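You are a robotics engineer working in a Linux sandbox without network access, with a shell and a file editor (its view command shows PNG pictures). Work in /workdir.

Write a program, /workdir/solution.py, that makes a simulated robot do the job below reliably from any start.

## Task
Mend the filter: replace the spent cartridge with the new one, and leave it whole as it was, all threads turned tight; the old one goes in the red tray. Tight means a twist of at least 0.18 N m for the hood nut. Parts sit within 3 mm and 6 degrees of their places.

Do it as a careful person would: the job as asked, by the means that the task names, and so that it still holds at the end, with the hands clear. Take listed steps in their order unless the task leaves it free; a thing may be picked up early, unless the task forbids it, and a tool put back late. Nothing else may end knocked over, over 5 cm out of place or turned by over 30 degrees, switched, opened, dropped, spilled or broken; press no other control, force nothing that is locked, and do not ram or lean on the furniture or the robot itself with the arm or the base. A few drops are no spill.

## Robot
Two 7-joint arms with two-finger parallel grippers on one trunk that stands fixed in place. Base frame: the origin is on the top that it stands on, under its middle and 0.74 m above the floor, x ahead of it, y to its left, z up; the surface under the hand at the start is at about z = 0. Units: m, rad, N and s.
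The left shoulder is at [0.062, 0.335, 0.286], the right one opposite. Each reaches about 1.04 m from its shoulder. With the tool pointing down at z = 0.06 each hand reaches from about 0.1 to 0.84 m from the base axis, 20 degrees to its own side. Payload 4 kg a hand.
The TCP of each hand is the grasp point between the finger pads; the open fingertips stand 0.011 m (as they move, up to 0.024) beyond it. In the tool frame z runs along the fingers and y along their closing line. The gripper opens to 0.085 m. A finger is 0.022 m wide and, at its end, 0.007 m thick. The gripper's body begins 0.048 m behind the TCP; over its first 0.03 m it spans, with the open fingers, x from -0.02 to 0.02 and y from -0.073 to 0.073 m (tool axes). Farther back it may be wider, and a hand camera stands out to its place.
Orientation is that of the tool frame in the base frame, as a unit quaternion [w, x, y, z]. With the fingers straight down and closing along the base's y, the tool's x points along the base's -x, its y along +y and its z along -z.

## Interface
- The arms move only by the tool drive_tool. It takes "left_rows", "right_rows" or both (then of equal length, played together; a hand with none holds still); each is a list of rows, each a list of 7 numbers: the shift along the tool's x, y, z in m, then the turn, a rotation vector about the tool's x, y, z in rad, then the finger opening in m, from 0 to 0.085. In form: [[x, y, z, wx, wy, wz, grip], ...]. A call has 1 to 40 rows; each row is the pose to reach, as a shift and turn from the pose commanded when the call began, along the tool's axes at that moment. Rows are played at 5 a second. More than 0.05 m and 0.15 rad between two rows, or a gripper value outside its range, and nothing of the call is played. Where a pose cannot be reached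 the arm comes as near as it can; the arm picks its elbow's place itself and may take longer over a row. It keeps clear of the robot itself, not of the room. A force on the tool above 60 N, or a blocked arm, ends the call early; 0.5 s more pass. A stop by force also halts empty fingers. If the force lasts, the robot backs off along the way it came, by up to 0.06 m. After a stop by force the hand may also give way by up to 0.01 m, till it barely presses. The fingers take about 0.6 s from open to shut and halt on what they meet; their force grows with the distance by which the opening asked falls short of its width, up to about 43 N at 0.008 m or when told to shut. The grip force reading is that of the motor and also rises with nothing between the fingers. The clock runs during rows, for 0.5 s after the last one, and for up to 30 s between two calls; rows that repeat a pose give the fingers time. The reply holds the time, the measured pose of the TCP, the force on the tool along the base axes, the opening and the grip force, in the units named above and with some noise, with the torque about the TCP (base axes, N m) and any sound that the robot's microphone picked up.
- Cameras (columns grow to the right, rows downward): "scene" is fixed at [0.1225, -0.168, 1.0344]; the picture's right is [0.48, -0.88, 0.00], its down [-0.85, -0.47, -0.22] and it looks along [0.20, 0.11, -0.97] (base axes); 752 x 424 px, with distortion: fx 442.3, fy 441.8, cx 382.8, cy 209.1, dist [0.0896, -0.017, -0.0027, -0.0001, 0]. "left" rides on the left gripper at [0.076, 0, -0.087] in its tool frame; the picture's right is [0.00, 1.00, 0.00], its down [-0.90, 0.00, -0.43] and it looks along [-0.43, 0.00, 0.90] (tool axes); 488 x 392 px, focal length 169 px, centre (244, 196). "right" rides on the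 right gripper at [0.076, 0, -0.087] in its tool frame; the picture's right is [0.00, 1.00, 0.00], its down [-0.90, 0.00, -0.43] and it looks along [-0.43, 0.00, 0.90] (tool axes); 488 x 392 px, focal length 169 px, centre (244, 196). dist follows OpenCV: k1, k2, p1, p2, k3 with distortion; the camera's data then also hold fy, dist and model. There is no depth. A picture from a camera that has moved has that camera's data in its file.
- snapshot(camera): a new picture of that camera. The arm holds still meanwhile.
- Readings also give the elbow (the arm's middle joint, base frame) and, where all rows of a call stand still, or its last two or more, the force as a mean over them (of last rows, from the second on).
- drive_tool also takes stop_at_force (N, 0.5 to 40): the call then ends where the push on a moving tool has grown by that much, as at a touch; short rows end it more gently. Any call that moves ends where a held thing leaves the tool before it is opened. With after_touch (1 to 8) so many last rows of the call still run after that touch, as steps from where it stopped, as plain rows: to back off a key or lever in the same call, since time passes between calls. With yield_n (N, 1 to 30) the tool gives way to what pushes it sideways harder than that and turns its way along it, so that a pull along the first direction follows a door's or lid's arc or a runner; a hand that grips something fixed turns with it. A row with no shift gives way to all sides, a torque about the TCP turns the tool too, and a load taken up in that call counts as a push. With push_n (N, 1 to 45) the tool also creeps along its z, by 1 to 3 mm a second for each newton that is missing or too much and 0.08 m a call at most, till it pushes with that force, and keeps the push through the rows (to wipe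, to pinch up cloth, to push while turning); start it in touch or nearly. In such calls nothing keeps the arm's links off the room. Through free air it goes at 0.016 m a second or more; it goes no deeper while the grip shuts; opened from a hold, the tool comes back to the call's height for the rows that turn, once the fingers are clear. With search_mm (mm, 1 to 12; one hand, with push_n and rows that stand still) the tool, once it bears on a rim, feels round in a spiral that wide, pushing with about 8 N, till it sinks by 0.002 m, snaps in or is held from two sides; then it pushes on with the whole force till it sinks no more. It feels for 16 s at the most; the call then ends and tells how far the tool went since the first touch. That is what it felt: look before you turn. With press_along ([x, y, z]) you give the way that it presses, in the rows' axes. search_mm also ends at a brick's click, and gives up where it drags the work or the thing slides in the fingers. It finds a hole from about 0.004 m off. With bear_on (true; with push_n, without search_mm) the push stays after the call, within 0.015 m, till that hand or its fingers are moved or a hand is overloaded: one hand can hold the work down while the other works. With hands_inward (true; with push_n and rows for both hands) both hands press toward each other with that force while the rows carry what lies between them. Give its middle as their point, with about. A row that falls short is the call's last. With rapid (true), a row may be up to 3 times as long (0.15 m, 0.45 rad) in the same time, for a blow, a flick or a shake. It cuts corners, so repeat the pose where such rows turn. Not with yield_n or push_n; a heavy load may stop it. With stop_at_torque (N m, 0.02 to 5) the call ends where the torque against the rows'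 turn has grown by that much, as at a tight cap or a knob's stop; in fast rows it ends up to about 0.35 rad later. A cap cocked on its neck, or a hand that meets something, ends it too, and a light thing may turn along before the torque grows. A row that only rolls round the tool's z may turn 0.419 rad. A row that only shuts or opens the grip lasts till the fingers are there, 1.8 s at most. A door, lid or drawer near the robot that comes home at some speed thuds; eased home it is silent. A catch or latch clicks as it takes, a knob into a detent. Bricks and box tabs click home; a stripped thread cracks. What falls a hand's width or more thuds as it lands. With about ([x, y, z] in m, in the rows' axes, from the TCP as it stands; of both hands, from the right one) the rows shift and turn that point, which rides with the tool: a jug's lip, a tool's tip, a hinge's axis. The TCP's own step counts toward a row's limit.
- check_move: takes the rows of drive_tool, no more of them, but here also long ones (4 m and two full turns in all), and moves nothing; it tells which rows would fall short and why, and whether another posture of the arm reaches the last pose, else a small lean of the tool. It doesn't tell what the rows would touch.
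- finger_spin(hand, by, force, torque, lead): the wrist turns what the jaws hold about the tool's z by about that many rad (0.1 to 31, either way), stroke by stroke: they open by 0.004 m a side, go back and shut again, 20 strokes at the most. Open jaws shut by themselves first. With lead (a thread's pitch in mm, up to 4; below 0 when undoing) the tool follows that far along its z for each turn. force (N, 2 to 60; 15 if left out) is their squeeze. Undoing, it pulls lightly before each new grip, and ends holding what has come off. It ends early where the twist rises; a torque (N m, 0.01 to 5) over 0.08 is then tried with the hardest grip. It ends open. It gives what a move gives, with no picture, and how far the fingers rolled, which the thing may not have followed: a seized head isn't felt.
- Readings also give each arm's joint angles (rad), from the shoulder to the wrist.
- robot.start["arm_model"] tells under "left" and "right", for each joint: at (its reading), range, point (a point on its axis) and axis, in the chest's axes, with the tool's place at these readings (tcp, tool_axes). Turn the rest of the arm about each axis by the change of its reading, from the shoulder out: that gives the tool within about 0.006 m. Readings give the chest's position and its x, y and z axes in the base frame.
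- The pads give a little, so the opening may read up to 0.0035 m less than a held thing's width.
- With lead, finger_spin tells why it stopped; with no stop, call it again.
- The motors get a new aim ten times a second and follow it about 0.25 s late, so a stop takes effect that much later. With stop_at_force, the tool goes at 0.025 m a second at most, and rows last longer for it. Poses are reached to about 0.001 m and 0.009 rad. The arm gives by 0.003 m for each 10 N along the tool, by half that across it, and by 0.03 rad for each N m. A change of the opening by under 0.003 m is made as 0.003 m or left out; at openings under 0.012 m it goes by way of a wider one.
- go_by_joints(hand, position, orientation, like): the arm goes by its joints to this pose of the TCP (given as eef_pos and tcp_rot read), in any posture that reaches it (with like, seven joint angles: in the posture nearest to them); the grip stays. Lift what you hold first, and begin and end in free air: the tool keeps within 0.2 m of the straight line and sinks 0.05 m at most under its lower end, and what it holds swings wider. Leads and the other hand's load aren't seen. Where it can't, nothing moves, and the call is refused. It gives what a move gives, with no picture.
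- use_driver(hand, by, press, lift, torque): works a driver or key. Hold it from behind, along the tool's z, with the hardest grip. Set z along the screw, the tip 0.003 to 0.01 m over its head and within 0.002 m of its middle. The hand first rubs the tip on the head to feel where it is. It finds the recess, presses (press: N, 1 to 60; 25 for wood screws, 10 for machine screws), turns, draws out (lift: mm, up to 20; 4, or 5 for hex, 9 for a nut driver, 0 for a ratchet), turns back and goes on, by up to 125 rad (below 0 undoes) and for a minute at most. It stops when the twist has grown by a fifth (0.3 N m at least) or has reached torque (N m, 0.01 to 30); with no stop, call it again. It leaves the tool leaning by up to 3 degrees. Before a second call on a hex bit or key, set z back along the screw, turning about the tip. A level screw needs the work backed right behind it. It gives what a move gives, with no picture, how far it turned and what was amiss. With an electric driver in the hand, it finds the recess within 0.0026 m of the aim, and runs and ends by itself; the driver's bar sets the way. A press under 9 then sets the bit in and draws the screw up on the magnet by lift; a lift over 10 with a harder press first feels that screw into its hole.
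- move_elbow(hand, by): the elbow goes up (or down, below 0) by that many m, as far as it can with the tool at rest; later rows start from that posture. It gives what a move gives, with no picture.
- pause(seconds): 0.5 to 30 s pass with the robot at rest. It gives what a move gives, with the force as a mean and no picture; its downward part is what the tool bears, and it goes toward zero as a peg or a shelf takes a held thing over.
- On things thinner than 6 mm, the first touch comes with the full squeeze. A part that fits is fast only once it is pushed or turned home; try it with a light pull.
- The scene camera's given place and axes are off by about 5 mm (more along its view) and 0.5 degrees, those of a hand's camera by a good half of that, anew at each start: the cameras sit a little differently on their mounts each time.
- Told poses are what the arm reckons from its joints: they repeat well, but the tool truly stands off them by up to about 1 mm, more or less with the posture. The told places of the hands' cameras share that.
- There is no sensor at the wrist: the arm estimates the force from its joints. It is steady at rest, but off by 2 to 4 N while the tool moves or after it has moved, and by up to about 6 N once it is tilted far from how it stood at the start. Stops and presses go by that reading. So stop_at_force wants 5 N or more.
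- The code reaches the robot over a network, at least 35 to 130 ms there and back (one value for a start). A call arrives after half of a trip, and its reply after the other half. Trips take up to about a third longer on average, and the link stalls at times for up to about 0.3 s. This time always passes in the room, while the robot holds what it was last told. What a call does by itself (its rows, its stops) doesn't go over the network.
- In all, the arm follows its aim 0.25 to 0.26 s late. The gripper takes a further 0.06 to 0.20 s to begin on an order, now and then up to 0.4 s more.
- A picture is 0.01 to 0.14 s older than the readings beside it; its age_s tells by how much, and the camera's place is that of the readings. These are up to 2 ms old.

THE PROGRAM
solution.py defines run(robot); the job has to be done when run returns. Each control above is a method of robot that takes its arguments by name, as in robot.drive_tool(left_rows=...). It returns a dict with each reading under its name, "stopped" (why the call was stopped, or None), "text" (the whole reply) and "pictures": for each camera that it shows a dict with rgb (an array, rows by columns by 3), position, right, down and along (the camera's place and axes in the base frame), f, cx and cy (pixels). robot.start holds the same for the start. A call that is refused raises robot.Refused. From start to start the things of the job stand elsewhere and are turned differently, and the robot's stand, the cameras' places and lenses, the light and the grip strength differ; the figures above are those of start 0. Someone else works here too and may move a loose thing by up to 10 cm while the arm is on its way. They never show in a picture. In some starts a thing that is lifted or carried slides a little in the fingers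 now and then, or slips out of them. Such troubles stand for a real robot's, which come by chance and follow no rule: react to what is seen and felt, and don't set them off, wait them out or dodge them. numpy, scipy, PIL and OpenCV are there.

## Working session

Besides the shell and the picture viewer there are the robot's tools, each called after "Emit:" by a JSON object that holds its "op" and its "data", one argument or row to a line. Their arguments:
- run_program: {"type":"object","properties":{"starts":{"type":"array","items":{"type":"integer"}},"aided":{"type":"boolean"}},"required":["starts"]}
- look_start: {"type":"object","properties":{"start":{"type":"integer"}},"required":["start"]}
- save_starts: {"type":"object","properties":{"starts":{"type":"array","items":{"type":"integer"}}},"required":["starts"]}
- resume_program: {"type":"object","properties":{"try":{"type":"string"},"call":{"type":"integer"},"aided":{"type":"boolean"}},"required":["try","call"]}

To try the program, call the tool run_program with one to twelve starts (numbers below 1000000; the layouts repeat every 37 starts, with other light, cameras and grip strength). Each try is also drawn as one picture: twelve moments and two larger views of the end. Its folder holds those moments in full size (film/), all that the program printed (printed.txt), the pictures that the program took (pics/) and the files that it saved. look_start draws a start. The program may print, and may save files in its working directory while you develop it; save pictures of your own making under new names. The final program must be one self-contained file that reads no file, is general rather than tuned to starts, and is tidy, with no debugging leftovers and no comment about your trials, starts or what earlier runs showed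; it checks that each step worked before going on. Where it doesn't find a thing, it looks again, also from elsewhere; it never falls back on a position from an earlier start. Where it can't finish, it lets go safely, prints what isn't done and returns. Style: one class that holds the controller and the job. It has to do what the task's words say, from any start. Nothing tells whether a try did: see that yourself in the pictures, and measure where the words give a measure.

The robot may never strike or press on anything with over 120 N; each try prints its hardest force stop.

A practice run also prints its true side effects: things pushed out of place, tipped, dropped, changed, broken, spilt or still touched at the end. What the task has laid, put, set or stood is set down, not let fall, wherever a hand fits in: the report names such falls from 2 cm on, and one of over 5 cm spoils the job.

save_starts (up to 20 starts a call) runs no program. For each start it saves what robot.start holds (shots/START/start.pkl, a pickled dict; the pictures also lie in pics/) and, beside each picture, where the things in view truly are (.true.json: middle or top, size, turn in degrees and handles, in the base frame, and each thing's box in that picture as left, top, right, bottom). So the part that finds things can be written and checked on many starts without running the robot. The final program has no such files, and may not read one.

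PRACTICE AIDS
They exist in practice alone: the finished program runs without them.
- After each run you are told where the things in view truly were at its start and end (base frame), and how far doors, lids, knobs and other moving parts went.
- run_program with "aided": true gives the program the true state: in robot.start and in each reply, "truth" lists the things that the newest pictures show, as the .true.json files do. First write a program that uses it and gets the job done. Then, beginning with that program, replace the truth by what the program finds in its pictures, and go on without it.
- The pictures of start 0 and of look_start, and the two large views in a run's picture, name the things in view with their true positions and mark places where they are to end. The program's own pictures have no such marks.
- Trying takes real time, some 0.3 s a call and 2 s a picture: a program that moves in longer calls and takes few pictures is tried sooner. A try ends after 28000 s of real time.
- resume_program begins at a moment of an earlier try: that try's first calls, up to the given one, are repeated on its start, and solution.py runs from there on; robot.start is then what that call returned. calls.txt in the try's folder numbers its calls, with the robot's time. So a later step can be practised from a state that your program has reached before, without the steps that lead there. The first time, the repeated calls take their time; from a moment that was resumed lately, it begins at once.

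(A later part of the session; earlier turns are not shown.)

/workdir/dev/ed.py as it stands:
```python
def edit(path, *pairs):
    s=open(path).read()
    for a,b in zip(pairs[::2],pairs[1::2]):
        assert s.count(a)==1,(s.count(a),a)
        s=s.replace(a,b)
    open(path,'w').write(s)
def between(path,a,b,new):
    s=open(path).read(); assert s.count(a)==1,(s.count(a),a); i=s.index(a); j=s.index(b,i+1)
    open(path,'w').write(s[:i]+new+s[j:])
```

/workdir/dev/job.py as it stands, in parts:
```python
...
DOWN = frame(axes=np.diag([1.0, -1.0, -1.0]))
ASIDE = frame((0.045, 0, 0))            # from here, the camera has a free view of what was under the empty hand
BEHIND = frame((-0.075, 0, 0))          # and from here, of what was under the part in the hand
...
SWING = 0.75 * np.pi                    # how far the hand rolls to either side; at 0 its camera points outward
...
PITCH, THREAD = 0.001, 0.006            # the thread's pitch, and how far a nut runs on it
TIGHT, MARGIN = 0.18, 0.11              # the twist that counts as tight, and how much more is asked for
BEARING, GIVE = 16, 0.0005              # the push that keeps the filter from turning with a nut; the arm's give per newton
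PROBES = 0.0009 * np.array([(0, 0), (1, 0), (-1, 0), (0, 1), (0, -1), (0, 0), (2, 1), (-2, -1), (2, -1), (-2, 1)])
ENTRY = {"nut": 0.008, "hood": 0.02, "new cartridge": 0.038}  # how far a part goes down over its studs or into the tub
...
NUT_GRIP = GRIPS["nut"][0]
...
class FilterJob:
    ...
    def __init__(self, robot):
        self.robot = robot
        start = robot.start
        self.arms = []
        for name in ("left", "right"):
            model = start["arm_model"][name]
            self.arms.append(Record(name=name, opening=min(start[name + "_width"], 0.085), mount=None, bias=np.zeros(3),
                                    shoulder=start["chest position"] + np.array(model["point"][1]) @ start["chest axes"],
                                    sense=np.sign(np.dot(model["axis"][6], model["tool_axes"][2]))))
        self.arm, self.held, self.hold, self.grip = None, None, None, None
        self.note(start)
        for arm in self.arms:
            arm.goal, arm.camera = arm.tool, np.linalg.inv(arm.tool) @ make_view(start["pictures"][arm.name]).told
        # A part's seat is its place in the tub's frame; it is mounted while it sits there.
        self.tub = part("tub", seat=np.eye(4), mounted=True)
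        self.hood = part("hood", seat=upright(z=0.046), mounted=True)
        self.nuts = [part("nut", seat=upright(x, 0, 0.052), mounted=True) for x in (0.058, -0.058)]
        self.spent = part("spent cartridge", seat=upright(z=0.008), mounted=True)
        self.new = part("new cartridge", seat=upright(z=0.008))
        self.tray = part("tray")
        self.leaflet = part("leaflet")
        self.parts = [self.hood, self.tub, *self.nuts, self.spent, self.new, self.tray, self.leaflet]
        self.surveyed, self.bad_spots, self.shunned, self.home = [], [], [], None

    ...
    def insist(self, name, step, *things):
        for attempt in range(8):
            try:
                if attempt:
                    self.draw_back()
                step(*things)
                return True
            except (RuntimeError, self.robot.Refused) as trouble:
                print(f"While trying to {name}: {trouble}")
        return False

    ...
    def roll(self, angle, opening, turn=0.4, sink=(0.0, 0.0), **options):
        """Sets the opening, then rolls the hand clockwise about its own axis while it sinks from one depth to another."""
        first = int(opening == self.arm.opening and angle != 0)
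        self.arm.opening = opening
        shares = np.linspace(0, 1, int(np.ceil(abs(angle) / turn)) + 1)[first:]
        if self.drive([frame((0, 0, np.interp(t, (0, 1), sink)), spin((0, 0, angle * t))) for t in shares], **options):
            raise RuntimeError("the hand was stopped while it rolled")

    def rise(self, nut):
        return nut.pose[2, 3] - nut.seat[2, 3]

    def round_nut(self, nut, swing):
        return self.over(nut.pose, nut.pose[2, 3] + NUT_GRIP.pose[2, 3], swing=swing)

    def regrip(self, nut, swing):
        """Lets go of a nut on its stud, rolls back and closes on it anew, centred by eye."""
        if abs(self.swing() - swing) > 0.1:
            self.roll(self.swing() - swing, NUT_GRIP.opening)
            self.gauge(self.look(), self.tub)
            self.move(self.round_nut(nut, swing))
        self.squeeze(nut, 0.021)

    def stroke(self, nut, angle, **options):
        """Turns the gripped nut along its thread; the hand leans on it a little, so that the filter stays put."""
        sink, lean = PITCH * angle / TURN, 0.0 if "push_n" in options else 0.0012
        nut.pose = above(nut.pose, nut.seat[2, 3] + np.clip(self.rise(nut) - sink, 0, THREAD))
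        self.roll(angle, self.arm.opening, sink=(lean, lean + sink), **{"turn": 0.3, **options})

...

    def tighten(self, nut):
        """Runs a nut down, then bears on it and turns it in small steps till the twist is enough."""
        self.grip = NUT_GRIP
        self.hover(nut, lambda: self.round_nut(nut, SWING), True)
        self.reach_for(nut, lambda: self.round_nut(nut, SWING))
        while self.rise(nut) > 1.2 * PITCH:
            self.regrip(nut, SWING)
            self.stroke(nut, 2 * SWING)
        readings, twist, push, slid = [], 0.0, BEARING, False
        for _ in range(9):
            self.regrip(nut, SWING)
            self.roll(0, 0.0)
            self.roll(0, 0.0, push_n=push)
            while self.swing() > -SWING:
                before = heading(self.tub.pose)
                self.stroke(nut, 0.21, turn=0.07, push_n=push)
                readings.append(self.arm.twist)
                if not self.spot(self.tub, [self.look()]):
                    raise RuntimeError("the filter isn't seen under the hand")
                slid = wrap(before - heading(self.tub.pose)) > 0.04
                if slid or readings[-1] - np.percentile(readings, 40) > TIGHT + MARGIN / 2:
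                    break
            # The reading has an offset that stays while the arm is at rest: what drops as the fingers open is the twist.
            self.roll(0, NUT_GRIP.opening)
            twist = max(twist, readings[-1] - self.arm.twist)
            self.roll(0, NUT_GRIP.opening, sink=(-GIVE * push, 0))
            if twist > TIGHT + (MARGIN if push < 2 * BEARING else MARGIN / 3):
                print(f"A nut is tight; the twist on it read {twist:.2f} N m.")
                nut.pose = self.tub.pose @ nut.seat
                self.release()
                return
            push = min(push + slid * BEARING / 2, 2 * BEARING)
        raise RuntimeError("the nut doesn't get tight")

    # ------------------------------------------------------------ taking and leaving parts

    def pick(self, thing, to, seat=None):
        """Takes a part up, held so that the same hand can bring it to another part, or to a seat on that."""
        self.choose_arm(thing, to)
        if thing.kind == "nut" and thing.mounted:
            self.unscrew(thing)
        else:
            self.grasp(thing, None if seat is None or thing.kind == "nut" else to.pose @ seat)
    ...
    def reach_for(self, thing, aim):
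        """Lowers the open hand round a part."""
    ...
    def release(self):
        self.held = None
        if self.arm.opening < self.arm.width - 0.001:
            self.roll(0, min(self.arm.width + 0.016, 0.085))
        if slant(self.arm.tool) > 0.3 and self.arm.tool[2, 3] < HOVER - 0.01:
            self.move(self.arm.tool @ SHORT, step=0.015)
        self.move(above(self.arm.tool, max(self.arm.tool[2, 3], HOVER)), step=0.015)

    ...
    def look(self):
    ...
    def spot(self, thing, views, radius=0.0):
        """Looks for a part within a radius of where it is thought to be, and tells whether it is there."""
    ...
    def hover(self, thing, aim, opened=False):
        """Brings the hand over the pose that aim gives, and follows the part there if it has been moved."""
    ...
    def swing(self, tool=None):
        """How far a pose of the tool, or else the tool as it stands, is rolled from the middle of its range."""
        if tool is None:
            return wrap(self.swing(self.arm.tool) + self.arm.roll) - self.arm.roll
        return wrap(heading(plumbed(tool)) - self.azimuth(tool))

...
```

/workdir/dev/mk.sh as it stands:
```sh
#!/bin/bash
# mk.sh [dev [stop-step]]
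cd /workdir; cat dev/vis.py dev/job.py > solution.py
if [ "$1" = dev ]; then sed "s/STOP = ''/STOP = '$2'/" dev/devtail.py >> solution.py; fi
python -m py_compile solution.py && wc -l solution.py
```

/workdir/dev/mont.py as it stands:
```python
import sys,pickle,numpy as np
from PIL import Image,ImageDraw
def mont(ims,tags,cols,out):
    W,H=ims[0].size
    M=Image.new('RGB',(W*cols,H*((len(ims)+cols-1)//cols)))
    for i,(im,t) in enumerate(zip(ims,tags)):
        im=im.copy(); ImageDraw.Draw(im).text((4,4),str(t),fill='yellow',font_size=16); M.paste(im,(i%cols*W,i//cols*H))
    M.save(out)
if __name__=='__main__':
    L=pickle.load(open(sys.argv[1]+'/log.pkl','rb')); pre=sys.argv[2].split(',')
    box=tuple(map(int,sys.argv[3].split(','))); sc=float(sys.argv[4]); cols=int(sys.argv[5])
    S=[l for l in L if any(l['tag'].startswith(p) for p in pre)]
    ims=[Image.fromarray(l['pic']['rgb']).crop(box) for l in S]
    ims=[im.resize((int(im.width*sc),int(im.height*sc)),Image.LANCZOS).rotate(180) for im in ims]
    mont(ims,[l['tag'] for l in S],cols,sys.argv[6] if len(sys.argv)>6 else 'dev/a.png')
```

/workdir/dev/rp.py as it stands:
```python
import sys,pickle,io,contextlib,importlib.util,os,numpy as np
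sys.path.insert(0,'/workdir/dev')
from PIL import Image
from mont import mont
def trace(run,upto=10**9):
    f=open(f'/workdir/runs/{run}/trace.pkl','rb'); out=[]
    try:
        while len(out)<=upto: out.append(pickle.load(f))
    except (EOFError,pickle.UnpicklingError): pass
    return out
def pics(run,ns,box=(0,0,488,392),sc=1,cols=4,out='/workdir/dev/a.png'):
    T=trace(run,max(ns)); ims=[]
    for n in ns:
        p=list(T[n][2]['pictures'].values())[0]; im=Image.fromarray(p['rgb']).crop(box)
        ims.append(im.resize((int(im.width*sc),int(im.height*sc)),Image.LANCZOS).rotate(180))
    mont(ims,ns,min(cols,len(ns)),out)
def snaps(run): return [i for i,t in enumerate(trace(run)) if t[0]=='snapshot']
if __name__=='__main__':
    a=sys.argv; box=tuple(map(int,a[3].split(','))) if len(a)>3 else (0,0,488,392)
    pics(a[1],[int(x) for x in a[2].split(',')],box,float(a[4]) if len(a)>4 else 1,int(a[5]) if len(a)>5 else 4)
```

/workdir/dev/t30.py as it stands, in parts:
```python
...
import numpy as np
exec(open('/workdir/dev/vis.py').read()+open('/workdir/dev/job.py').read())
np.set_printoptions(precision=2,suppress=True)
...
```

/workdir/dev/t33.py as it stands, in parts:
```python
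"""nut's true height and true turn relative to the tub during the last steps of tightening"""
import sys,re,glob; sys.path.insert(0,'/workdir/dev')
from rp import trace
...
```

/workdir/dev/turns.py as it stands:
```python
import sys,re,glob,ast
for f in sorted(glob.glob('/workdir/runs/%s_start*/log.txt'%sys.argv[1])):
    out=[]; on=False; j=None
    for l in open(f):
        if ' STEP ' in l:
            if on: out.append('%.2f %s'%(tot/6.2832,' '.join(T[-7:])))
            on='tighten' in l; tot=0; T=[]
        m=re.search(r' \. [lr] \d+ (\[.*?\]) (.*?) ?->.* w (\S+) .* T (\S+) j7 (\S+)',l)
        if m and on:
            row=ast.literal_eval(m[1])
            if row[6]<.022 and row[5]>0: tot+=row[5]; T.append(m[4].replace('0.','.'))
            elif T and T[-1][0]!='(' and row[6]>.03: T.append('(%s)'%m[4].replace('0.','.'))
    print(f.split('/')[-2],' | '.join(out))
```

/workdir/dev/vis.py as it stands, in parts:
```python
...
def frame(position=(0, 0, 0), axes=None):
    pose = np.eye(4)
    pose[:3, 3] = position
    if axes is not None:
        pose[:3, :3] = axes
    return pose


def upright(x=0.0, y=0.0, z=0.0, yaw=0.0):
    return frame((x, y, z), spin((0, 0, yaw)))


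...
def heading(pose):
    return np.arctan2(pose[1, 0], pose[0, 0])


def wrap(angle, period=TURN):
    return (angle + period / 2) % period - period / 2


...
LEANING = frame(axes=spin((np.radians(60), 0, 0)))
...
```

```bash
cd /workdir && cp dev/job.py dev/job_v6.py && cat > /tmp/e5.py <<'EOF'
import sys; sys.path.insert(0, '/workdir/dev')
from ed import edit, between
p = '/workdir/dev/job.py'
s = open(p).read()
a = s.index('    def tighten(self, nut):'); b = s.index('    # ------------------------------------------------------------ taking and leaving parts')
s = s[:a] + '''    def tighten(self, nut):
        """Runs a nut down, then bears on it and turns it on till one high reading or two fair ones show it to be tight."""
        self.grip = NUT_GRIP
        self.hover(nut, lambda: self.round_nut(nut, SWING), True)
        self.reach_for(nut, lambda: self.round_nut(nut, SWING))
        while self.rise(nut) > 1.2 * PITCH:
            self.regrip(nut, SWING)
            self.stroke(nut, 2 * SWING)
        readings, twists, slides = [], [0.0], 0
        for _ in range(12):
            self.regrip(nut, SWING)
            twist, slid = self.wind(nut, PUSHES[min(slides, len(PUSHES) - 1)], readings)
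            twists, slides = sorted(twists + [twist])[-2:], slides + slid
            margin = MARGIN if slides < len(PUSHES) else MARGIN / 3
            if twists[1] > TIGHT + 2 * margin or np.mean(twists) > TIGHT + margin:
                print(f"A nut is tight; the twist on it read {twists[1]:.2f} N m.")
                nut.pose = self.tub.pose @ nut.seat
                self.release()
                return
        raise RuntimeError("the nut doesn't get tight")

    def wind(self, nut, push, readings):
        """Turns the gripped nut in small steps till it resists; tells its twist then, and whether the filter slid."""
        self.roll(0, 0.0)
        self.roll(0, 0.0, push_n=push)
        while True:
            before = heading(self.tub.pose)
            self.stroke(nut, 0.21, turn=0.07, push_n=push)
            readings.append(self.arm.twist)
            if not self.spot(self.tub, [self.look()]):
                raise RuntimeError("the filter isn't seen under the hand")
            slid = wrap(before - heading(self.tub.pose)) > 0.04
            if slid or readings[-1] - np.percentile(readings, 40) > TIGHT + MARGIN / 2 or self.swing() < -SWING:
                break
        # The reading has an offset that stays while the arm is at rest: what drops as the fingers open is the twist.
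        self.roll(0, NUT_GRIP.opening)
        twist = readings[-1] - self.arm.twist
        self.roll(0, NUT_GRIP.opening, sink=(-GIVE * push, 0))
        return twist, slid

''' + s[b:]
open(p, 'w').write(s)
edit(p,
'''BEARING, GIVE = 16, 0.0005              # the push that keeps the filter from turning with a nut; the arm's give per newton
''',
'''BEARING, PUSHES = 16, (20, 26, 32)      # the pushes that keep the filter from turning with a nut, to undo and to tighten it
GIVE = 0.0005                           # how far the arm gives for each newton
''')
EOF
python /tmp/e5.py; sed -n 552,578p dev/job.py
```

```text
        """Looks for a part within a radius of where it is thought to be, and tells whether it is there."""
        group = self.group(thing)
        lead, known = group[0], thing.pose is not None
        others = besides(self.scene(), group)
        for member in group if not known else ():
            member.pose = upright(0.45, 0.1) @ (LEANING if member is self.leaflet else member.seat if member.mounted else np.eye(4))
        spread = {"leaflet": (0.02, 0, 0, 0, 0, 0), "tray": (0,) * 6}.get(thing.kind, LEVEL)
        start = best = lead.pose
        record = 0.0
        for view in views:
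            screens = view.screens + besides(others, [self.tray])
            for score, pose in search(view, group, screens, start[:2, 3] if radius else None, radius):
                if score >= LOOKS[lead.kind].sure[0]:
                    place(group, pose)
                    fit([view], others + group, [(group, spread)])
                    if lead.fitted >= LOOKS[lead.kind].sure[1] and score + lead.fitted > record:
                        record, best = score + lead.fitted, lead.pose
            place(group, start)
        place(group, best)
        for member in group:
            if not record and not known:
                member.pose = None
            elif record and (not known or gap(start, best) > 0.025):
                member.oriented = False
                self.home = member.pose if member is self.tub else self.home
        return record > 0
```

```bash
cd /workdir && cat > /tmp/e6.py <<'EOF'
import sys; sys.path.insert(0, '/workdir/dev')
from ed import edit, between
p = '/workdir/dev/job.py'
edit(p,
'''            member.pose = upright(0.45, 0.1) @ (LEANING if member is self.leaflet else member.seat if member.mounted else np.eye(4))
''',
'''            member.pose = AHEAD @ (LEANING if member is self.leaflet else member.seat if member.mounted else np.eye(4))
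''',
'''ASIDE = frame(''',
'''AHEAD = upright(0.45, 0.1)              # the middle of the area that is searched for a part not yet seen
ASIDE = frame(''',
'''        while True:
            before = heading(self.tub.pose)
            self.stroke(nut, 0.21, turn=0.07, push_n=push)
''',
'''        for _ in np.arange(0, 2 * SWING, NOTCH):
            before = heading(self.tub.pose)
            self.stroke(nut, NOTCH, turn=NOTCH / 3, push_n=push)
''',
''' > TIGHT + MARGIN / 2 or self.swing() < -SWING:''', ''' > TIGHT + MARGIN / 2:''',
'''GIVE = 0.0005 ''',
'''NOTCH = 0.21                            # how far a nut is turned between two readings of its twist
GIVE = 0.0005 ''',
'''        self.arm, self.held, self.hold, self.grip = None, None, None, None
''',
'''        self.arm, self.held, self.hold, self.grip = None, None, None, None
        self.troubles = (RuntimeError, ValueError, robot.Refused)
''',
'''            except (RuntimeError, self.robot.Refused) as trouble:
                print(f"While trying''',
'''            except self.troubles as trouble:
                print(f"While trying''',
'''            except (RuntimeError, self.robot.Refused) as trouble:
                print(f"While letting''',
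'''            except self.troubles as trouble:
                print(f"While letting''')
EOF
python /tmp/e6.py; python - <<'EOF'
import numpy as np
print(int(np.ceil(abs(0.21)/(0.21/3))), int(np.ceil(0.21/0.07)), len(np.arange(0,1.5*np.pi,0.21)))
EOF
python dev/undef.py; dev/mk.sh dev; sed -n 1,30p dev/job.py
```

```text
3 3 23
undefined set()
undefined attr set()
unused {'run'} {'__getattr__', '__init__'}
long [1091]
1587 solution.py


# ---------------------------------------------------------------- the robot and its job

DOWN = frame(axes=np.diag([1.0, -1.0, -1.0]))
AHEAD = upright(0.45, 0.1)              # the middle of the area that is searched for a part not yet seen
ASIDE = frame((0.045, 0, 0))            # from here, the camera has a free view of what was under the empty hand
BEHIND = frame((-0.075, 0, 0))          # and from here, of what was under the part in the hand
SHORT = frame((0, 0, -0.035))           # from here on, the fingers go straight along their length
UPPER_ARM, FOREARM, WRIST = 0.42, 0.314, 0.31  # the lengths from shoulder to elbow, on to the wrist, and on to the TCP
NEAR, FAR = 0.26, 0.72                  # the wrist's least and greatest distance from the shoulder
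SWING = 0.75 * np.pi                    # how far the hand rolls to either side; at 0 its camera points outward
BULK = np.array([(0.105, 0, -0.08, 0.02), (0, 0.075, -0.05, 0.02), (0, -0.075, -0.05, 0.02),  # balls round the hand's corners
                 (0, 0, -0.15, 0.06), (0, 0, -WRIST, 0.08)])                                  # and round its wrist
HOVER = 0.14                            # the empty hand clears the filter at this height
LEVEL = (0.01, 0.01, 0, 0, 0, 0.1)      # how a part that stands on the table may be off
LOOSE = (0.004,) * 3 + (0.1,) * 3       # and one that has fallen
SLIDING = (0.001, 0.0005, 0.001, 0.005, 0.02, 0.005)         # and one in the fingers
SLIDING_NUT = (0.0001, 0.0003, 0.0015, 0.005, 0.01, 0.005)   # a nut is too slim to show its distance from the camera
PITCH, THREAD = 0.001, 0.006            # the thread's pitch, and how far a nut runs on it
TIGHT, MARGIN = 0.18, 0.11              # the twist that counts as tight, and how much more is asked for
BEARING, PUSHES = 16, (20, 26, 32)      # the pushes that keep the filter from turning with a nut, to undo and to tighten it
NOTCH = 0.21                            # how far a nut is turned between two readings of its twist
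GIVE = 0.0005                           # how far the arm gives for each newton
PROBES = 0.0009 * np.array([(0, 0), (1, 0), (-1, 0), (0, 1), (0, -1), (0, 0), (2, 1), (-2, -1), (2, -1), (-2, 1)])
ENTRY = {"nut": 0.008, "hood": 0.02, "new cartridge": 0.038}  # how far a part goes down over its studs or into the tub


def grips(sides, width, jaws, ends, keep_upright=True):
    """Ways to take a part: from each of its like sides, with the fingers leaning by the given degrees from straight down
```

Emit:
{"op": "run_program", "data": {
  "starts": [124,125,126,127,129,130,133,136,138,139,140,141],
  "aided": true
}}

```text
start 124: the program ran to its end; ended at 893 s after 565 calls; force stops 0; side effects: none; picture: runs/031_start124/film.png
truly, at the start (base frame, m): filter tub middle [0.266, -0.066, 0.033], turned -111.0 degrees; new cartridge middle [0.166, -0.212, 0.028], turned -156.0 degrees; fan hood middle [0.266, -0.066, 0.066], turned -111.0 degrees; hood nut middle [0.287, -0.012, 0.072], turned -111.0 degrees; hood nut middle [0.245, -0.12, 0.072], turned -111.0 degrees; red tray top [0.252, 0.217, 0.004], turned -89.0 degrees; fume filter leaflet middle [0.506, 0.025, 0.133], turned -91.0 degrees; scrap tray middle [0.252, 0.217, 0.013], turned -89.0 degrees; extruder cover middle [0.29, -0.395, 0.007], turned -84.0 degrees; extruder leaflet middle [0.509, -0.63, 0.133], turned -90.0 degrees; extruder body middle [0.28, -0.495, 0.011], turned -98.0 degrees
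truly, at the end (base frame, m): filter tub middle [0.265, -0.065, 0.033], turned -111.0 degrees; fan hood middle [0.265, -0.065, 0.066], turned -110.0 degrees; hood nut middle [0.286, -0.011, 0.072], turned 44.0 degrees; hood nut middle [0.245, -0.12, 0.072], turned 64.0 degrees; spent cartridge middle [0.266, 0.208, 0.032], turned -1.0 degrees; red tray top [0.252, 0.217, 0.004], turned -89.0 degrees; fume filter leaflet middle [0.506, 0.025, 0.133], turned -91.0 degrees; scrap tray middle [0.252, 0.217, 0.013], turned -89.0 degrees; extruder body middle [0.28, -0.495, 0.011], turned -98.0 degrees; pivot bush middle [0.18, -0.52, 0.008], turned -90.0 degrees; extruder leaflet middle [0.509, -0.63, 0.133], turned -90.0 degrees; tension lever middle [0.17, -0.429, 0.007], turned -80.0 degrees; extruder cover middle [0.29, -0.395, 0.007], turned -84.0 degrees; feed knob middle [0.255, -0.73, 0.007], turned 90.0 degrees; idler bearing middle [0.18, -0.74, 0.004], turned -90.0 degrees; cap screw middle [0.295, -0.8, 0.022], turned 90.0 degrees
A nut is tight; the twist on it read 0.36 N m.
A nut is tight; the twist on it read 0.43 N m.
The filter is mended.

start 125: the program ran to its end; ended at 875 s after 541 calls; force stops 0; side effects: none; picture: runs/031_start125/film.png
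truly, at the start (base frame, m): filter tub middle [0.611, 0.336, 0.033], turned -122.0 degrees; new cartridge middle [0.376, 0.321, 0.028], turned -111.0 degrees; fan hood middle [0.61, 0.336, 0.066], turned -122.0 degrees; hood nut middle [0.641, 0.385, 0.072], turned -122.0 degrees; hood nut middle [0.58, 0.287, 0.072], turned -122.0 degrees; red tray top [0.736, 0.481, 0.004], turned -117.0 degrees; extruder leaflet middle [0.374, -0.204, 0.133], turned -135.0 degrees; extruder body middle [0.308, 0.053, 0.011], turned -143.0 degrees; extruder cover middle [0.385, 0.117, 0.007], turned -129.0 degrees; pivot bush middle [0.219, 0.106, 0.008], turned -135.0 degrees; tension lever middle [0.277, 0.178, 0.007], turned -125.0 degrees; feed knob middle [0.124, -0.095, 0.007], turned 45.0 degrees; idler bearing middle [0.064, -0.05, 0.004], turned -135.0 degrees; scrap tray middle [0.736, 0.481, 0.013], turned -117.0 degrees
truly, at the end (base frame, m): filter tub middle [0.611, 0.336, 0.033], turned -122.0 degrees; fan hood middle [0.612, 0.337, 0.066], turned -122.0 degrees; hood nut middle [0.642, 0.385, 0.072], turned 118.0 degrees; hood nut middle [0.58, 0.287, 0.072], turned 137.0 degrees; spent cartridge middle [0.733, 0.48, 0.032], turned -118.0 degrees; red tray top [0.736, 0.481, 0.004], turned -117.0 degrees; fume filter leaflet middle [0.824, 0.273, 0.133], turned -134.0 degrees; scrap tray middle [0.736, 0.481, 0.013], turned -117.0 degrees; extruder leaflet middle [0.374, -0.204, 0.133], turned -135.0 degrees; extruder body middle [0.308, 0.053, 0.011], turned -143.0 degrees; extruder cover middle [0.385, 0.117, 0.007], turned -129.0 degrees; pivot bush middle [0.219, 0.106, 0.008], turned -135.0 degrees; tension lever middle [0.277, 0.178, 0.007], turned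 -125.0 degrees; feed knob middle [0.124, -0.095, 0.007], turned 45.0 degrees; idler bearing middle [0.064, -0.05, 0.004], turned -135.0 degrees
While trying to put the hood on: the hood has been moved
A nut is tight; the twist on it read 0.54 N m.
A nut is tight; the twist on it read 0.44 N m.
The filter is mended.

start 126: the program ran to its end; ended at 843 s after 526 calls; force stops 0; side effects: none; picture: runs/031_start126/film.png
truly, at the start (base frame, m): filter tub middle [0.227, -0.151, 0.033], turned -117.0 degrees; new cartridge middle [0.382, -0.198, 0.028], turned 68.0 degrees; fan hood middle [0.227, -0.151, 0.066], turned -117.0 degrees; hood nut middle [0.253, -0.099, 0.072], turned -117.0 degrees; hood nut middle [0.2, -0.203, 0.072], turned -117.0 degrees; red tray top [0.292, 0.105, 0.004], turned -77.0 degrees; extruder cover middle [0.39, -0.495, 0.007], turned -84.0 degrees; extruder body middle [0.38, -0.595, 0.011], turned -98.0 degrees; fume filter leaflet middle [0.556, -0.062, 0.133], turned -90.0 degrees; tension lever middle [0.27, -0.529, 0.007], turned -80.0 degrees; pivot bush middle [0.28, -0.62, 0.008], turned -90.0 degrees; extruder leaflet middle [0.609, -0.73, 0.133], turned -90.0 degrees; scrap tray middle [0.292, 0.105, 0.013], turned -77.0 degrees; feed knob middle [0.355, -0.83, 0.007], turned 90.0 degrees
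truly, at the end (base frame, m): filter tub middle [0.227, -0.15, 0.033], turned -117.0 degrees; fan hood middle [0.226, -0.151, 0.066], turned -117.0 degrees; hood nut middle [0.253, -0.099, 0.072], turned 27.0 degrees; hood nut middle [0.201, -0.202, 0.072], turned 49.0 degrees; spent cartridge middle [0.296, 0.104, 0.032], turned -76.0 degrees; red tray top [0.293, 0.105, 0.004], turned -77.0 degrees; extruder cover middle [0.39, -0.495, 0.007], turned -84.0 degrees; extruder body middle [0.38, -0.595, 0.011], turned -98.0 degrees; tension lever middle [0.27, -0.529, 0.007], turned -80.0 degrees; pivot bush middle [0.28, -0.62, 0.008], turned -90.0 degrees; scrap tray middle [0.293, 0.105, 0.013], turned -77.0 degrees; extruder leaflet middle [0.609, -0.73, 0.133], turned -90.0 degrees; fume filter leaflet middle [0.556, -0.062, 0.133], turned -90.0 degrees; feed knob middle [0.355, -0.83, 0.007], turned 90.0 degrees
A nut is tight; the twist on it read 0.53 N m.
A nut is tight; the twist on it read 0.36 N m.
The filter is mended.

start 127: the program ran to its end; ended at 867 s after 532 calls; force stops 0; side effects: none; picture: runs/031_start127/film.png
truly, at the start (base frame, m): filter tub middle [0.251, -0.055, 0.033], turned -41.0 degrees; new cartridge middle [0.177, -0.183, 0.028], turned -4.0 degrees; fan hood middle [0.251, -0.055, 0.066], turned -41.0 degrees; hood nut middle [0.208, -0.017, 0.072], turned -41.0 degrees; hood nut middle [0.295, -0.093, 0.072], turned -41.0 degrees; red tray top [0.376, 0.116, 0.004], turned -96.0 degrees; fume filter leaflet middle [0.583, 0.106, 0.133], turned -95.0 degrees; extruder cover middle [0.39, -0.395, 0.007], turned -84.0 degrees; scrap tray middle [0.376, 0.116, 0.013], turned -96.0 degrees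; extruder body middle [0.38, -0.495, 0.011], turned -98.0 degrees; tension lever middle [0.27, -0.429, 0.007], turned -80.0 degrees; pivot bush middle [0.28, -0.52, 0.008], turned -90.0 degrees; extruder leaflet middle [0.609, -0.63, 0.133], turned -90.0 degrees
truly, at the end (base frame, m): filter tub middle [0.251, -0.055, 0.033], turned -41.0 degrees; fan hood middle [0.251, -0.056, 0.066], turned -41.0 degrees; hood nut middle [0.208, -0.017, 0.072], turned 57.0 degrees; hood nut middle [0.295, -0.093, 0.072], turned 44.0 degrees; spent cartridge middle [0.377, 0.118, 0.032], turned -6.0 degrees; red tray top [0.376, 0.116, 0.004], turned -96.0 degrees; scrap tray middle [0.376, 0.116, 0.013], turned -96.0 degrees; pivot bush middle [0.28, -0.52, 0.008], turned -90.0 degrees; tension lever middle [0.27, -0.429, 0.007], turned -80.0 degrees; extruder body middle [0.38, -0.495, 0.011], turned -98.0 degrees; fume filter leaflet middle [0.583, 0.106, 0.133], turned -95.0 degrees; extruder cover middle [0.39, -0.395, 0.007], turned -84.0 degrees; feed knob middle [0.355, -0.73, 0.007], turned 90.0 degrees; idler bearing middle [0.28, -0.74, 0.004], turned -90.0 degrees; extruder leaflet middle [0.609, -0.63, 0.133], turned -90.0 degrees; drive gear middle [0.28, -0.8, 0.007], turned 90.0 degrees
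A nut is tight; the twist on it read 0.39 N m.
A nut is tight; the twist on it read 0.35 N m.
The filter is mended.

start 129: the program ran to its end; ended at 845 s after 521 calls; force stops 0; side effects: none; picture: runs/031_start129/film.png
truly, at the start (base frame, m): filter tub middle [0.226, -0.017, 0.033], turned -115.0 degrees; new cartridge middle [0.281, -0.198, 0.028], turned -26.0 degrees; fan hood middle [0.226, -0.016, 0.066], turned -115.0 degrees; hood nut middle [0.25, 0.036, 0.072], turned -115.0 degrees; hood nut middle [0.201, -0.069, 0.072], turned -115.0 degrees; red tray top [0.194, 0.241, 0.004], turned -103.0 degrees; fume filter leaflet middle [0.487, 0.037, 0.133], turned -81.0 degrees; scrap tray middle [0.194, 0.241, 0.013], turned -103.0 degrees; extruder cover middle [0.29, -0.395, 0.007], turned -84.0 degrees
truly, at the end (base frame, m): filter tub middle [0.226, -0.017, 0.033], turned -115.0 degrees; new cartridge middle [0.229, -0.018, 0.036], turned -115.0 degrees; fan hood middle [0.226, -0.016, 0.066], turned -115.0 degrees; hood nut middle [0.251, 0.035, 0.072], turned 40.0 degrees; hood nut middle [0.201, -0.07, 0.072], turned 19.0 degrees; spent cartridge middle [0.198, 0.243, 0.032], turned -101.0 degrees; red tray top [0.194, 0.241, 0.004], turned -103.0 degrees; fume filter leaflet middle [0.487, 0.037, 0.133], turned -81.0 degrees; scrap tray middle [0.194, 0.241, 0.013], turned -103.0 degrees; extruder cover middle [0.29, -0.395, 0.007], turned -84.0 degrees
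A nut is tight; the twist on it read 0.58 N m.
A nut is tight; the twist on it read 0.49 N m.
The filter is mended.

start 130: the program ran to its end; ended at 892 s after 552 calls; force stops 0; side effects: none; picture: runs/031_start130/film.png
truly, at the start (base frame, m): filter tub middle [0.328, -0.012, 0.033], turned -115.0 degrees; new cartridge middle [0.312, -0.186, 0.028], turned -89.0 degrees; fan hood middle [0.328, -0.012, 0.066], turned -115.0 degrees; hood nut middle [0.352, 0.04, 0.072], turned -115.0 degrees; hood nut middle [0.304, -0.065, 0.072], turned -115.0 degrees; red tray top [0.346, 0.234, 0.004], turned -63.0 degrees; fume filter leaflet middle [0.576, -0.07, 0.133], turned -88.0 degrees; scrap tray middle [0.346, 0.234, 0.013], turned -63.0 degrees; extruder cover middle [0.39, -0.395, 0.007], turned -84.0 degrees; tension lever middle [0.27, -0.429, 0.007], turned -80.0 degrees
truly, at the end (base frame, m): filter tub middle [0.329, -0.011, 0.033], turned -115.0 degrees; fan hood middle [0.329, -0.011, 0.066], turned -115.0 degrees; hood nut middle [0.354, 0.041, 0.072], turned 60.0 degrees; hood nut middle [0.305, -0.064, 0.072], turned 57.0 degrees; spent cartridge middle [0.348, 0.232, 0.032], turned -154.0 degrees; red tray top [0.346, 0.234, 0.004], turned -63.0 degrees; fume filter leaflet middle [0.576, -0.07, 0.133], turned -88.0 degrees; scrap tray middle [0.346, 0.234, 0.013], turned -63.0 degrees; tension lever middle [0.27, -0.429, 0.007], turned -80.0 degrees; extruder body middle [0.38, -0.495, 0.011], turned -98.0 degrees; idler bearing middle [0.28, -0.74, 0.004], turned -90.0 degrees; extruder cover middle [0.39, -0.395, 0.007], turned -84.0 degrees; feed knob middle [0.355, -0.73, 0.007], turned 90.0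 degrees; hex screwdriver middle [0.393, -0.881, 0.076], turned -90.0 degrees; extruder leaflet middle [0.609, -0.63, 0.133], turned -90.0 degrees
While trying to put the hood on: the hood slipped out of the fingers
A nut is tight; the twist on it read 0.40 N m.
A nut is tight; the twist on it read 0.35 N m.
The filter is mended.

start 133: the program ran to its end; ended at 877 s after 575 calls; force stops 0; side effects: none; picture: runs/031_start133/film.png
truly, at the start (base frame, m): filter tub middle [0.298, 0.019, 0.033], turned -71.0 degrees; new cartridge middle [0.332, -0.176, 0.028], turned 138.0 degrees; fan hood middle [0.298, 0.019, 0.066], turned -71.0 degrees; hood nut middle [0.279, 0.074, 0.072], turned -71.0 degrees; hood nut middle [0.318, -0.036, 0.072], turned -71.0 degrees; red tray top [0.333, 0.223, 0.004], turned -96.0 degrees; fume filter leaflet middle [0.593, 0.061, 0.133], turned -98.0 degrees; scrap tray middle [0.333, 0.223, 0.013], turned -96.0 degrees; extruder cover middle [0.39, -0.395, 0.007], turned -84.0 degrees
truly, at the end (base frame, m): filter tub middle [0.299, 0.019, 0.033], turned -71.0 degrees; fan hood middle [0.299, 0.019, 0.066], turned -70.0 degrees; hood nut middle [0.279, 0.074, 0.072], turned 81.0 degrees; hood nut middle [0.318, -0.036, 0.072], turned 53.0 degrees; spent cartridge middle [0.333, 0.225, 0.032], turned -4.0 degrees; red tray top [0.333, 0.223, 0.004], turned -96.0 degrees; scrap tray middle [0.333, 0.223, 0.013], turned -96.0 degrees; fume filter leaflet middle [0.593, 0.061, 0.133], turned -98.0 degrees; pivot bush middle [0.28, -0.52, 0.008], turned -90.0 degrees; extruder body middle [0.38, -0.495, 0.011], turned -98.0 degrees; tension lever middle [0.27, -0.429, 0.007], turned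 -80.0 degrees; extruder cover middle [0.39, -0.395, 0.007], turned -84.0 degrees; feed knob middle [0.355, -0.73, 0.007], turned 90.0 degrees; idler bearing middle [0.28, -0.74, 0.004], turned -90.0 degrees; extruder leaflet middle [0.609, -0.63, 0.133], turned -90.0 degrees; drive gear middle [0.28, -0.8, 0.007], turned 90.0 degrees
A nut is tight; the twist on it read 0.36 N m.
A nut is tight; the twist on it read 0.34 N m.
The filter is mended.

start 136: the program ran to its end; ended at 894 s after 558 calls; force stops 0; side effects: none; picture: runs/031_start136/film.png
truly, at the start (base frame, m): filter tub middle [0.232, -0.084, 0.033], turned -126.0 degrees; new cartridge middle [0.378, -0.126, 0.028], turned 89.0 degrees; fan hood middle [0.232, -0.084, 0.066], turned -126.0 degrees; hood nut middle [0.265, -0.037, 0.072], turned -126.0 degrees; hood nut middle [0.198, -0.132, 0.072], turned -126.0 degrees; red tray top [0.356, 0.122, 0.004], turned -62.0 degrees; scrap tray middle [0.356, 0.122, 0.013], turned -62.0 degrees; fume filter leaflet middle [0.583, -0.153, 0.133], turned -94.0 degrees; extruder cover middle [0.39, -0.495, 0.007], turned -84.0 degrees; tension lever middle [0.27, -0.529, 0.007], turned -80.0 degrees; extruder body middle [0.38, -0.595, 0.011], turned -98.0 degrees; pivot bush middle [0.28, -0.62, 0.008], turned -90.0 degrees
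truly, at the end (base frame, m): filter tub middle [0.232, -0.085, 0.033], turned -126.0 degrees; fan hood middle [0.232, -0.085, 0.066], turned -126.0 degrees; hood nut middle [0.266, -0.037, 0.072], turned -126.0 degrees; hood nut middle [0.198, -0.132, 0.072], turned 92.0 degrees; spent cartridge middle [0.359, 0.124, 0.032], turned -61.0 degrees; red tray top [0.356, 0.122, 0.004], turned -62.0 degrees; scrap tray middle [0.356, 0.122, 0.013], turned -62.0 degrees; tension lever middle [0.27, -0.529, 0.007], turned -80.0 degrees; extruder cover middle [0.39, -0.495, 0.007], turned -84.0 degrees; fume filter leaflet middle [0.583, -0.153, 0.133], turned -94.0 degrees; extruder body middle [0.38, -0.595, 0.011], turned -98.0 degrees; pivot bush middle [0.28, -0.62, 0.008], turned -90.0 degrees
A nut is tight; the twist on it read 0.47 N m.
A nut is tight; the twist on it read 0.34 N m.
The filter is mended.

start 138: the program ran to its end; ended at 824 s after 496 calls; force stops 0; side effects: none; picture: runs/031_start138/film.png
truly, at the start (base frame, m): filter tub middle [0.248, -0.102, 0.033], turned -89.0 degrees; new cartridge middle [0.348, -0.197, 0.028], turned 93.0 degrees; fan hood middle [0.248, -0.102, 0.066], turned -89.0 degrees; hood nut middle [0.247, -0.044, 0.072], turned -89.0 degrees; hood nut middle [0.249, -0.16, 0.072], turned -89.0 degrees; red tray top [0.349, 0.141, 0.004], turned -57.0 degrees; extruder cover middle [0.39, -0.495, 0.007], turned -84.0 degrees; fume filter leaflet middle [0.61, -0.167, 0.133], turned -88.0 degrees; extruder body middle [0.38, -0.595, 0.011], turned -98.0 degrees; extruder leaflet middle [0.609, -0.73, 0.133], turned -90.0 degrees; scrap tray middle [0.349, 0.141, 0.013], turned -57.0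 degrees; tension lever middle [0.27, -0.529, 0.007], turned -80.0 degrees; pivot bush middle [0.28, -0.62, 0.008], turned -90.0 degrees
truly, at the end (base frame, m): filter tub middle [0.248, -0.102, 0.033], turned -89.0 degrees; fan hood middle [0.248, -0.102, 0.066], turned -89.0 degrees; hood nut middle [0.247, -0.044, 0.072], turned 60.0 degrees; hood nut middle [0.249, -0.16, 0.072], turned 71.0 degrees; spent cartridge middle [0.351, 0.141, 0.032], turned -54.0 degrees; red tray top [0.349, 0.141, 0.004], turned -57.0 degrees; extruder cover middle [0.39, -0.495, 0.007], turned -84.0 degrees; scrap tray middle [0.349, 0.141, 0.013], turned -57.0 degrees; extruder body middle [0.38, -0.595, 0.011], turned -98.0 degrees; extruder leaflet middle [0.609, -0.73, 0.133], turned -90.0 degrees; fume filter leaflet middle [0.61, -0.167, 0.133], turned -88.0 degrees; tension lever middle [0.27, -0.529, 0.007], turned -80.0 degrees; pivot bush middle [0.28, -0.62, 0.008], turned -90.0 degrees
A nut is tight; the twist on it read 0.31 N m.
A nut is tight; the twist on it read 0.39 N m.
The filter is mended.

start 139: the program ran to its end; ended at 856 s after 534 calls; force stops 0; side effects: none; picture: runs/031_start139/film.png
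truly, at the start (base frame, m): filter tub middle [0.193, 0.019, 0.033], turned -93.0 degrees; new cartridge middle [0.214, -0.192, 0.028], turned 56.0 degrees; fan hood middle [0.193, 0.019, 0.066], turned -93.0 degrees; hood nut middle [0.195, 0.077, 0.072], turned -93.0 degrees; hood nut middle [0.19, -0.039, 0.072], turned -93.0 degrees; red tray top [0.321, 0.212, 0.004], turned -88.0 degrees; fume filter leaflet middle [0.55, -0.001, 0.133], turned -83.0 degrees; scrap tray middle [0.321, 0.212, 0.013], turned -88.0 degrees; extruder cover middle [0.34, -0.345, 0.007], turned -84.0 degrees; tension lever middle [0.22, -0.379, 0.007], turned -80.0 degrees; extruder body middle [0.33, -0.445, 0.011], turned -98.0 degrees
truly, at the end (base frame, m): filter tub middle [0.193, 0.019, 0.033], turned -93.0 degrees; fan hood middle [0.192, 0.02, 0.066], turned -93.0 degrees; hood nut middle [0.196, 0.077, 0.072], turned 82.0 degrees; hood nut middle [0.19, -0.039, 0.072], turned 50.0 degrees; spent cartridge middle [0.322, 0.215, 0.032], turned 1.0 degrees; red tray top [0.321, 0.212, 0.004], turned -88.0 degrees; scrap tray middle [0.321, 0.212, 0.013], turned -88.0 degrees; extruder body middle [0.33, -0.445, 0.011], turned -98.0 degrees; fume filter leaflet middle [0.55, -0.001, 0.133], turned -83.0 degrees; feed knob middle [0.305, -0.68, 0.007], turned 90.0 degrees; idler bearing middle [0.23, -0.69, 0.004], turned -90.0 degrees; tension lever middle [0.22, -0.379, 0.007], turned -80.0 degrees; hex screwdriver middle [0.343, -0.831, 0.076], turned -90.0 degrees; extruder leaflet middle [0.559, -0.58, 0.133], turned -90.0 degrees; drive gear middle [0.23, -0.75, 0.007], turned 90.0 degrees; extruder cover middle [0.34, -0.345, 0.007], turned -84.0 degrees
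A nut is tight; the twist on it read 0.44 N m.
A nut is tight; the twist on it read 0.39 N m.
The filter is mended.

start 140: the program ran to its end; ended at 855 s after 516 calls; force stops 0; side effects: none; picture: runs/031_start140/film.png
truly, at the start (base frame, m): filter tub middle [0.545, 0.429, 0.033], turned -122.0 degrees; new cartridge middle [0.4, 0.363, 0.028], turned -82.0 degrees; fan hood middle [0.545, 0.429, 0.066], turned -122.0 degrees; hood nut middle [0.576, 0.478, 0.072], turned -122.0 degrees; hood nut middle [0.514, 0.38, 0.072], turned -122.0 degrees; red tray top [0.756, 0.563, 0.004], turned -131.0 degrees; extruder cover middle [0.35, 0.081, 0.007], turned -129.0 degrees; extruder body middle [0.272, 0.018, 0.011], turned -143.0 degrees; tension lever middle [0.241, 0.142, 0.007], turned -125.0 degrees; pivot bush middle [0.184, 0.071, 0.008], turned -135.0 degrees; extruder leaflet middle [0.338, -0.24, 0.133], turned -135.0 degrees; feed knob middle [0.088, -0.131, 0.007], turned 45.0 degrees; fume filter leaflet middle [0.728, 0.187, 0.133], turned -126.0 degrees
truly, at the end (base frame, m): filter tub middle [0.545, 0.43, 0.033], turned -122.0 degrees; fan hood middle [0.546, 0.429, 0.066], turned -122.0 degrees; hood nut middle [0.576, 0.479, 0.072], turned -59.0 degrees; hood nut middle [0.514, 0.381, 0.072], turned 6.0 degrees; spent cartridge middle [0.74, 0.561, 0.032], turned -39.0 degrees; red tray top [0.756, 0.563, 0.004], turned -131.0 degrees; extruder cover middle [0.35, 0.081, 0.007], turned -129.0 degrees; extruder body middle [0.272, 0.018, 0.011], turned -143.0 degrees; tension lever middle [0.241, 0.142, 0.007], turned -125.0 degrees; fume filter leaflet middle [0.728, 0.187, 0.133], turned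 -126.0 degrees; scrap tray middle [0.756, 0.563, 0.013], turned -131.0 degrees; pivot bush middle [0.184, 0.071, 0.008], turned -135.0 degrees; extruder leaflet middle [0.338, -0.24, 0.133], turned -135.0 degrees; feed knob middle [0.088, -0.131, 0.007], turned 45.0 degrees
While trying to put the first nut on: the nut isn't seen where it should be
A nut is tight; the twist on it read 0.44 N m.
A nut is tight; the twist on it read 0.40 N m.
The filter is mended.

start 141: the program ran to its end; ended at 880 s after 517 calls; force stops 0; side effects: none; picture: runs/031_start141/film.png
truly, at the start (base frame, m): filter tub middle [0.64, 0.449, 0.033], turned -114.0 degrees; new cartridge middle [0.603, 0.291, 0.028], turned -98.0 degrees; fan hood middle [0.64, 0.449, 0.066], turned -114.0 degrees; hood nut middle [0.664, 0.502, 0.072], turned -114.0 degrees; hood nut middle [0.617, 0.396, 0.072], turned -114.0 degrees; red tray top [0.786, 0.578, 0.004], turned -118.0 degrees; extruder body middle [0.308, 0.053, 0.011], turned -143.0 degrees; extruder cover middle [0.385, 0.117, 0.007], turned -129.0 degrees; extruder leaflet middle [0.374, -0.204, 0.133], turned -135.0 degrees; pivot bush middle [0.219, 0.106, 0.008], turned -135.0 degrees; tension lever middle [0.277, 0.178, 0.007], turned -125.0 degrees; scrap tray middle [0.786, 0.578, 0.013], turned -118.0 degrees
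truly, at the end (base frame, m): filter tub middle [0.64, 0.448, 0.033], turned -114.0 degrees; fan hood middle [0.64, 0.448, 0.066], turned -114.0 degrees; hood nut middle [0.663, 0.501, 0.072], turned 5.0 degrees; hood nut middle [0.616, 0.395, 0.072], turned 122.0 degrees; spent cartridge middle [0.773, 0.574, 0.032], turned -29.0 degrees; red tray top [0.786, 0.578, 0.004], turned -118.0 degrees; extruder body middle [0.308, 0.053, 0.011], turned -143.0 degrees; extruder cover middle [0.385, 0.117, 0.007], turned -129.0 degrees; extruder leaflet middle [0.374, -0.204, 0.133], turned -135.0 degrees; scrap tray middle [0.786, 0.578, 0.013], turned -118.0 degrees; fume filter leaflet middle [0.853, 0.277, 0.133], turned -138.0 degrees; pivot bush middle [0.219, 0.106, 0.008], turned -135.0 degrees; tension lever middle [0.277, 0.178, 0.007], turned -125.0 degrees
A nut is tight; the twist on it read 0.35 N m.
A nut is tight; the twist on it read 0.34 N m.
The filter is mended.
```

```bash
cd /workdir && python dev/turns.py 031 | cut -c1-150; cat > dev/t34.py <<'EOF'
"""true place of the new cartridge in the tub, against that of the spent one before"""
import sys,re,glob; sys.path.insert(0,'/workdir/dev')
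from rp import trace
import numpy as np
for run in sorted(x.split('/')[-1] for p in sys.argv[1:] for x in glob.glob('/workdir/runs/'+p) if '_start' in x):
    res={}
    for k,kw,rep in trace(run):
        if k!='snapshot' or not rep.get('truth'): continue
        th=rep['truth']; th=th['things'] if isinstance(th,dict) else th
        d={x['name']:x for x in th}
        if 'filter tub' not in d: continue
        t=d['filter tub']; a=np.radians(t['yaw']); R=np.array([[np.cos(a),np.sin(a),0],[-np.sin(a),np.cos(a),0],[0,0,1]])
        for n in ('spent cartridge','new cartridge'):
            if n in d:
                o=R@(np.array(d[n]['centre'])-t['centre'])*1e3
                if np.abs(o).max()<8 and (n[0]=='n' or n not in res): res[n]=(np.round(o).astype(int).tolist(),int((d[n]['yaw']-t['yaw']+180)%360-180),d[n].get('tilt'))
    print(run[4:].replace('start',''),*res.values(),end=' | ')
EOF
python dev/t34.py '031_*' '030_*'
```

```text
031_start124 6.32 -.07 .21 (-.03) .06 -.04 .33 (-.03) | 6.05 .08 .08 -.13 .27 (.01) .3 (-.13)
031_start125 6.19 .19 .37 (.08) .34 (.07) .55 (.01) | 6.19 .25 .53 (.17) .25 -.02 .56 (.12)
031_start126 6.22 .2 (.01) .07 .09 .22 .51 (-.02) | 6.12 (.0) .13 .31 (.0) -.05 .42 (.06)
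031_start127 6.19 .03 .0 .2 .4 (.03) .42 (.03) | 6.15 (-.04) .2 .17 .31 (-.04) .37 (.08)
031_start129 6.25 .38 (.04) .24 .15 .26 .7 (.12) | 6.12 .14 .13 (.03) .11 .12 .45 (-.04)
031_start130 6.15 (.05) .18 .27 .4 (.1) .43 (.03) | 6.22 .2 .33 (.01) .22 .11 .36 (.01)
031_start133 6.45 .41 (.06) .02 .06 .19 .43 (.07) | 6.15 .12 .28 .35 (.01) .04 .44 (.15)
031_start136 6.35 -.12 .31 (-.06) -.2 .05 .42 (-.05) | 6.19 .13 .25 (.06) -.07 .07 .34 (.0)
031_start138 6.09 .12 -.02 .23 (-.08) .16 .26 (-.03) | 6.02 .01 .07 .04 .38 (-.01) .26 (-.02)
031_start139 6.25 .21 .48 (.29) .21 .4 .66 (.22) | 6.05 .37 .54 (.25) .48 (.2) .66 (.27)
031_start140 6.19 (.07) .09 .26 .28 .26 .49 (.05) | 6.12 .2 .37 (.19) .26 .28 .46 (.06)
031_start141 6.15 (-.01) -.02 .09 .3 (.06) .18 (-.17) | 6.05 .18 .01 .15 .33 (-.01) .47 (.13)
111 ([1, 2, 3], 1, 0) ([-2, 1, 3], 0, 0) | 112 ([-1, 2, 3], 0, 0) ([-1, 3, 3], 0, 0) | 113 ([0, 1, 3], 0, 0) ([1, 3, 3], 0, 0) | 114 ([0, 2, 3], 0, 0) ([0, 2, 3], 0, 0) | 115 ([1, 2, 3], 0, 0) ([0, 1, 3], 0, 0) | 116 ([0, 2, 3], 0, 0) ([0, 2, 3], 0, 0) | 118 ([-2, 2, 3], 0, 0) ([1, 1, 3], 0, 0) | 119 ([0, 2, 3], 0, 0) ([-1, 3, 3], 0, 0) | 120 ([1, 2, 3], 0, 0) ([-1, 2, 3], 0, 0) | 121 ([-1, 2, 3], 0, 0) ([0, 3, 3], 0, 0) | 122 ([1, 3, 3], 0, 0) ([1, 3, 3], 0, 0) | 123 ([0, 2, 3], 0, 0) ([1, 3, 3], 0, 0) | 124 ([0, 3, 3], 0, 0) ([1, 4, 3], 1, 0) | 125 ([0, 4, 3], 0, 0) ([0, 2, 3], 0, 0) | 126 ([1, 2, 3], 0, 0) ([1, 3, 3], 1, 0) | 127 ([0, 2, 3], 0, 0) ([2, 3, 3], 0, 0) | 129 ([-1, 3, 3], -1, 0) ([0, 3, 3], 0, 0) | 130 ([0, 1, 3], 0, 0) ([0, 2, 3], 0, 0) | 133 ([-1, 2, 3], -1, 0) ([1, 3, 3], 1, 0) | 136 ([-1, 3, 3], 0, 0) ([0, 3, 3], 0, 0) | 138 ([-1, 2, 3], 0, 0) ([0, 2, 3], 0, 0) | 139 ([1, 2, 3], 0, 0) ([0, 2, 3], 0, 0) | 140 ([0, 4, 3], 0, 0) ([1, 3, 3], 0, 0) | 141 ([-1,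 2, 3], -1, 0) ([0, 3, 3], 0, 0) | 
```

```bash
cd /workdir && cp dev/job.py dev/job_v7.py && dev/mk.sh && grep -n -i "truth\|pickle\|open(\|debug\|trial\|start [0-9]\|import " solution.py; grep -c "^class " solution.py; awk 'length>130{print FNR": "length}' solution.py; md5sum solution.py; ls runs | sed 's/.*start//' | sort -n | uniq | tr '\n' ' '; python -c "print([ (s, s%37) for s in (5003,5021,7110,7152,20417,20466,31337,48203,90211,123456,500017,777777)])"
```

```text
1506 solution.py
2:from types import SimpleNamespace as Record
4:import cv2
5:import numpy as np
6:from scipy.spatial import KDTree
7:from scipy.spatial.transform import Rotation
1
c81b2f513cb3b298d6191621fa39003d  solution.py
0 1 2 3 4 5 6 7 8 9 10 11 12 13 14 15 16 17 18 19 20 21 22 23 24 25 26 27 28 29 30 31 32 33 34 35 36 111 112 113 114 115 116 118 119 120 121 122 123 124 125 126 127 129 130 133 136 138 139 140 141 [(5003, 8), (5021, 26), (7110, 6), (7152, 11), (20417, 30), (20466, 5), (31337, 35), (48203, 29), (90211, 5), (123456, 24), (500017, 36), (777777, 0)]
```

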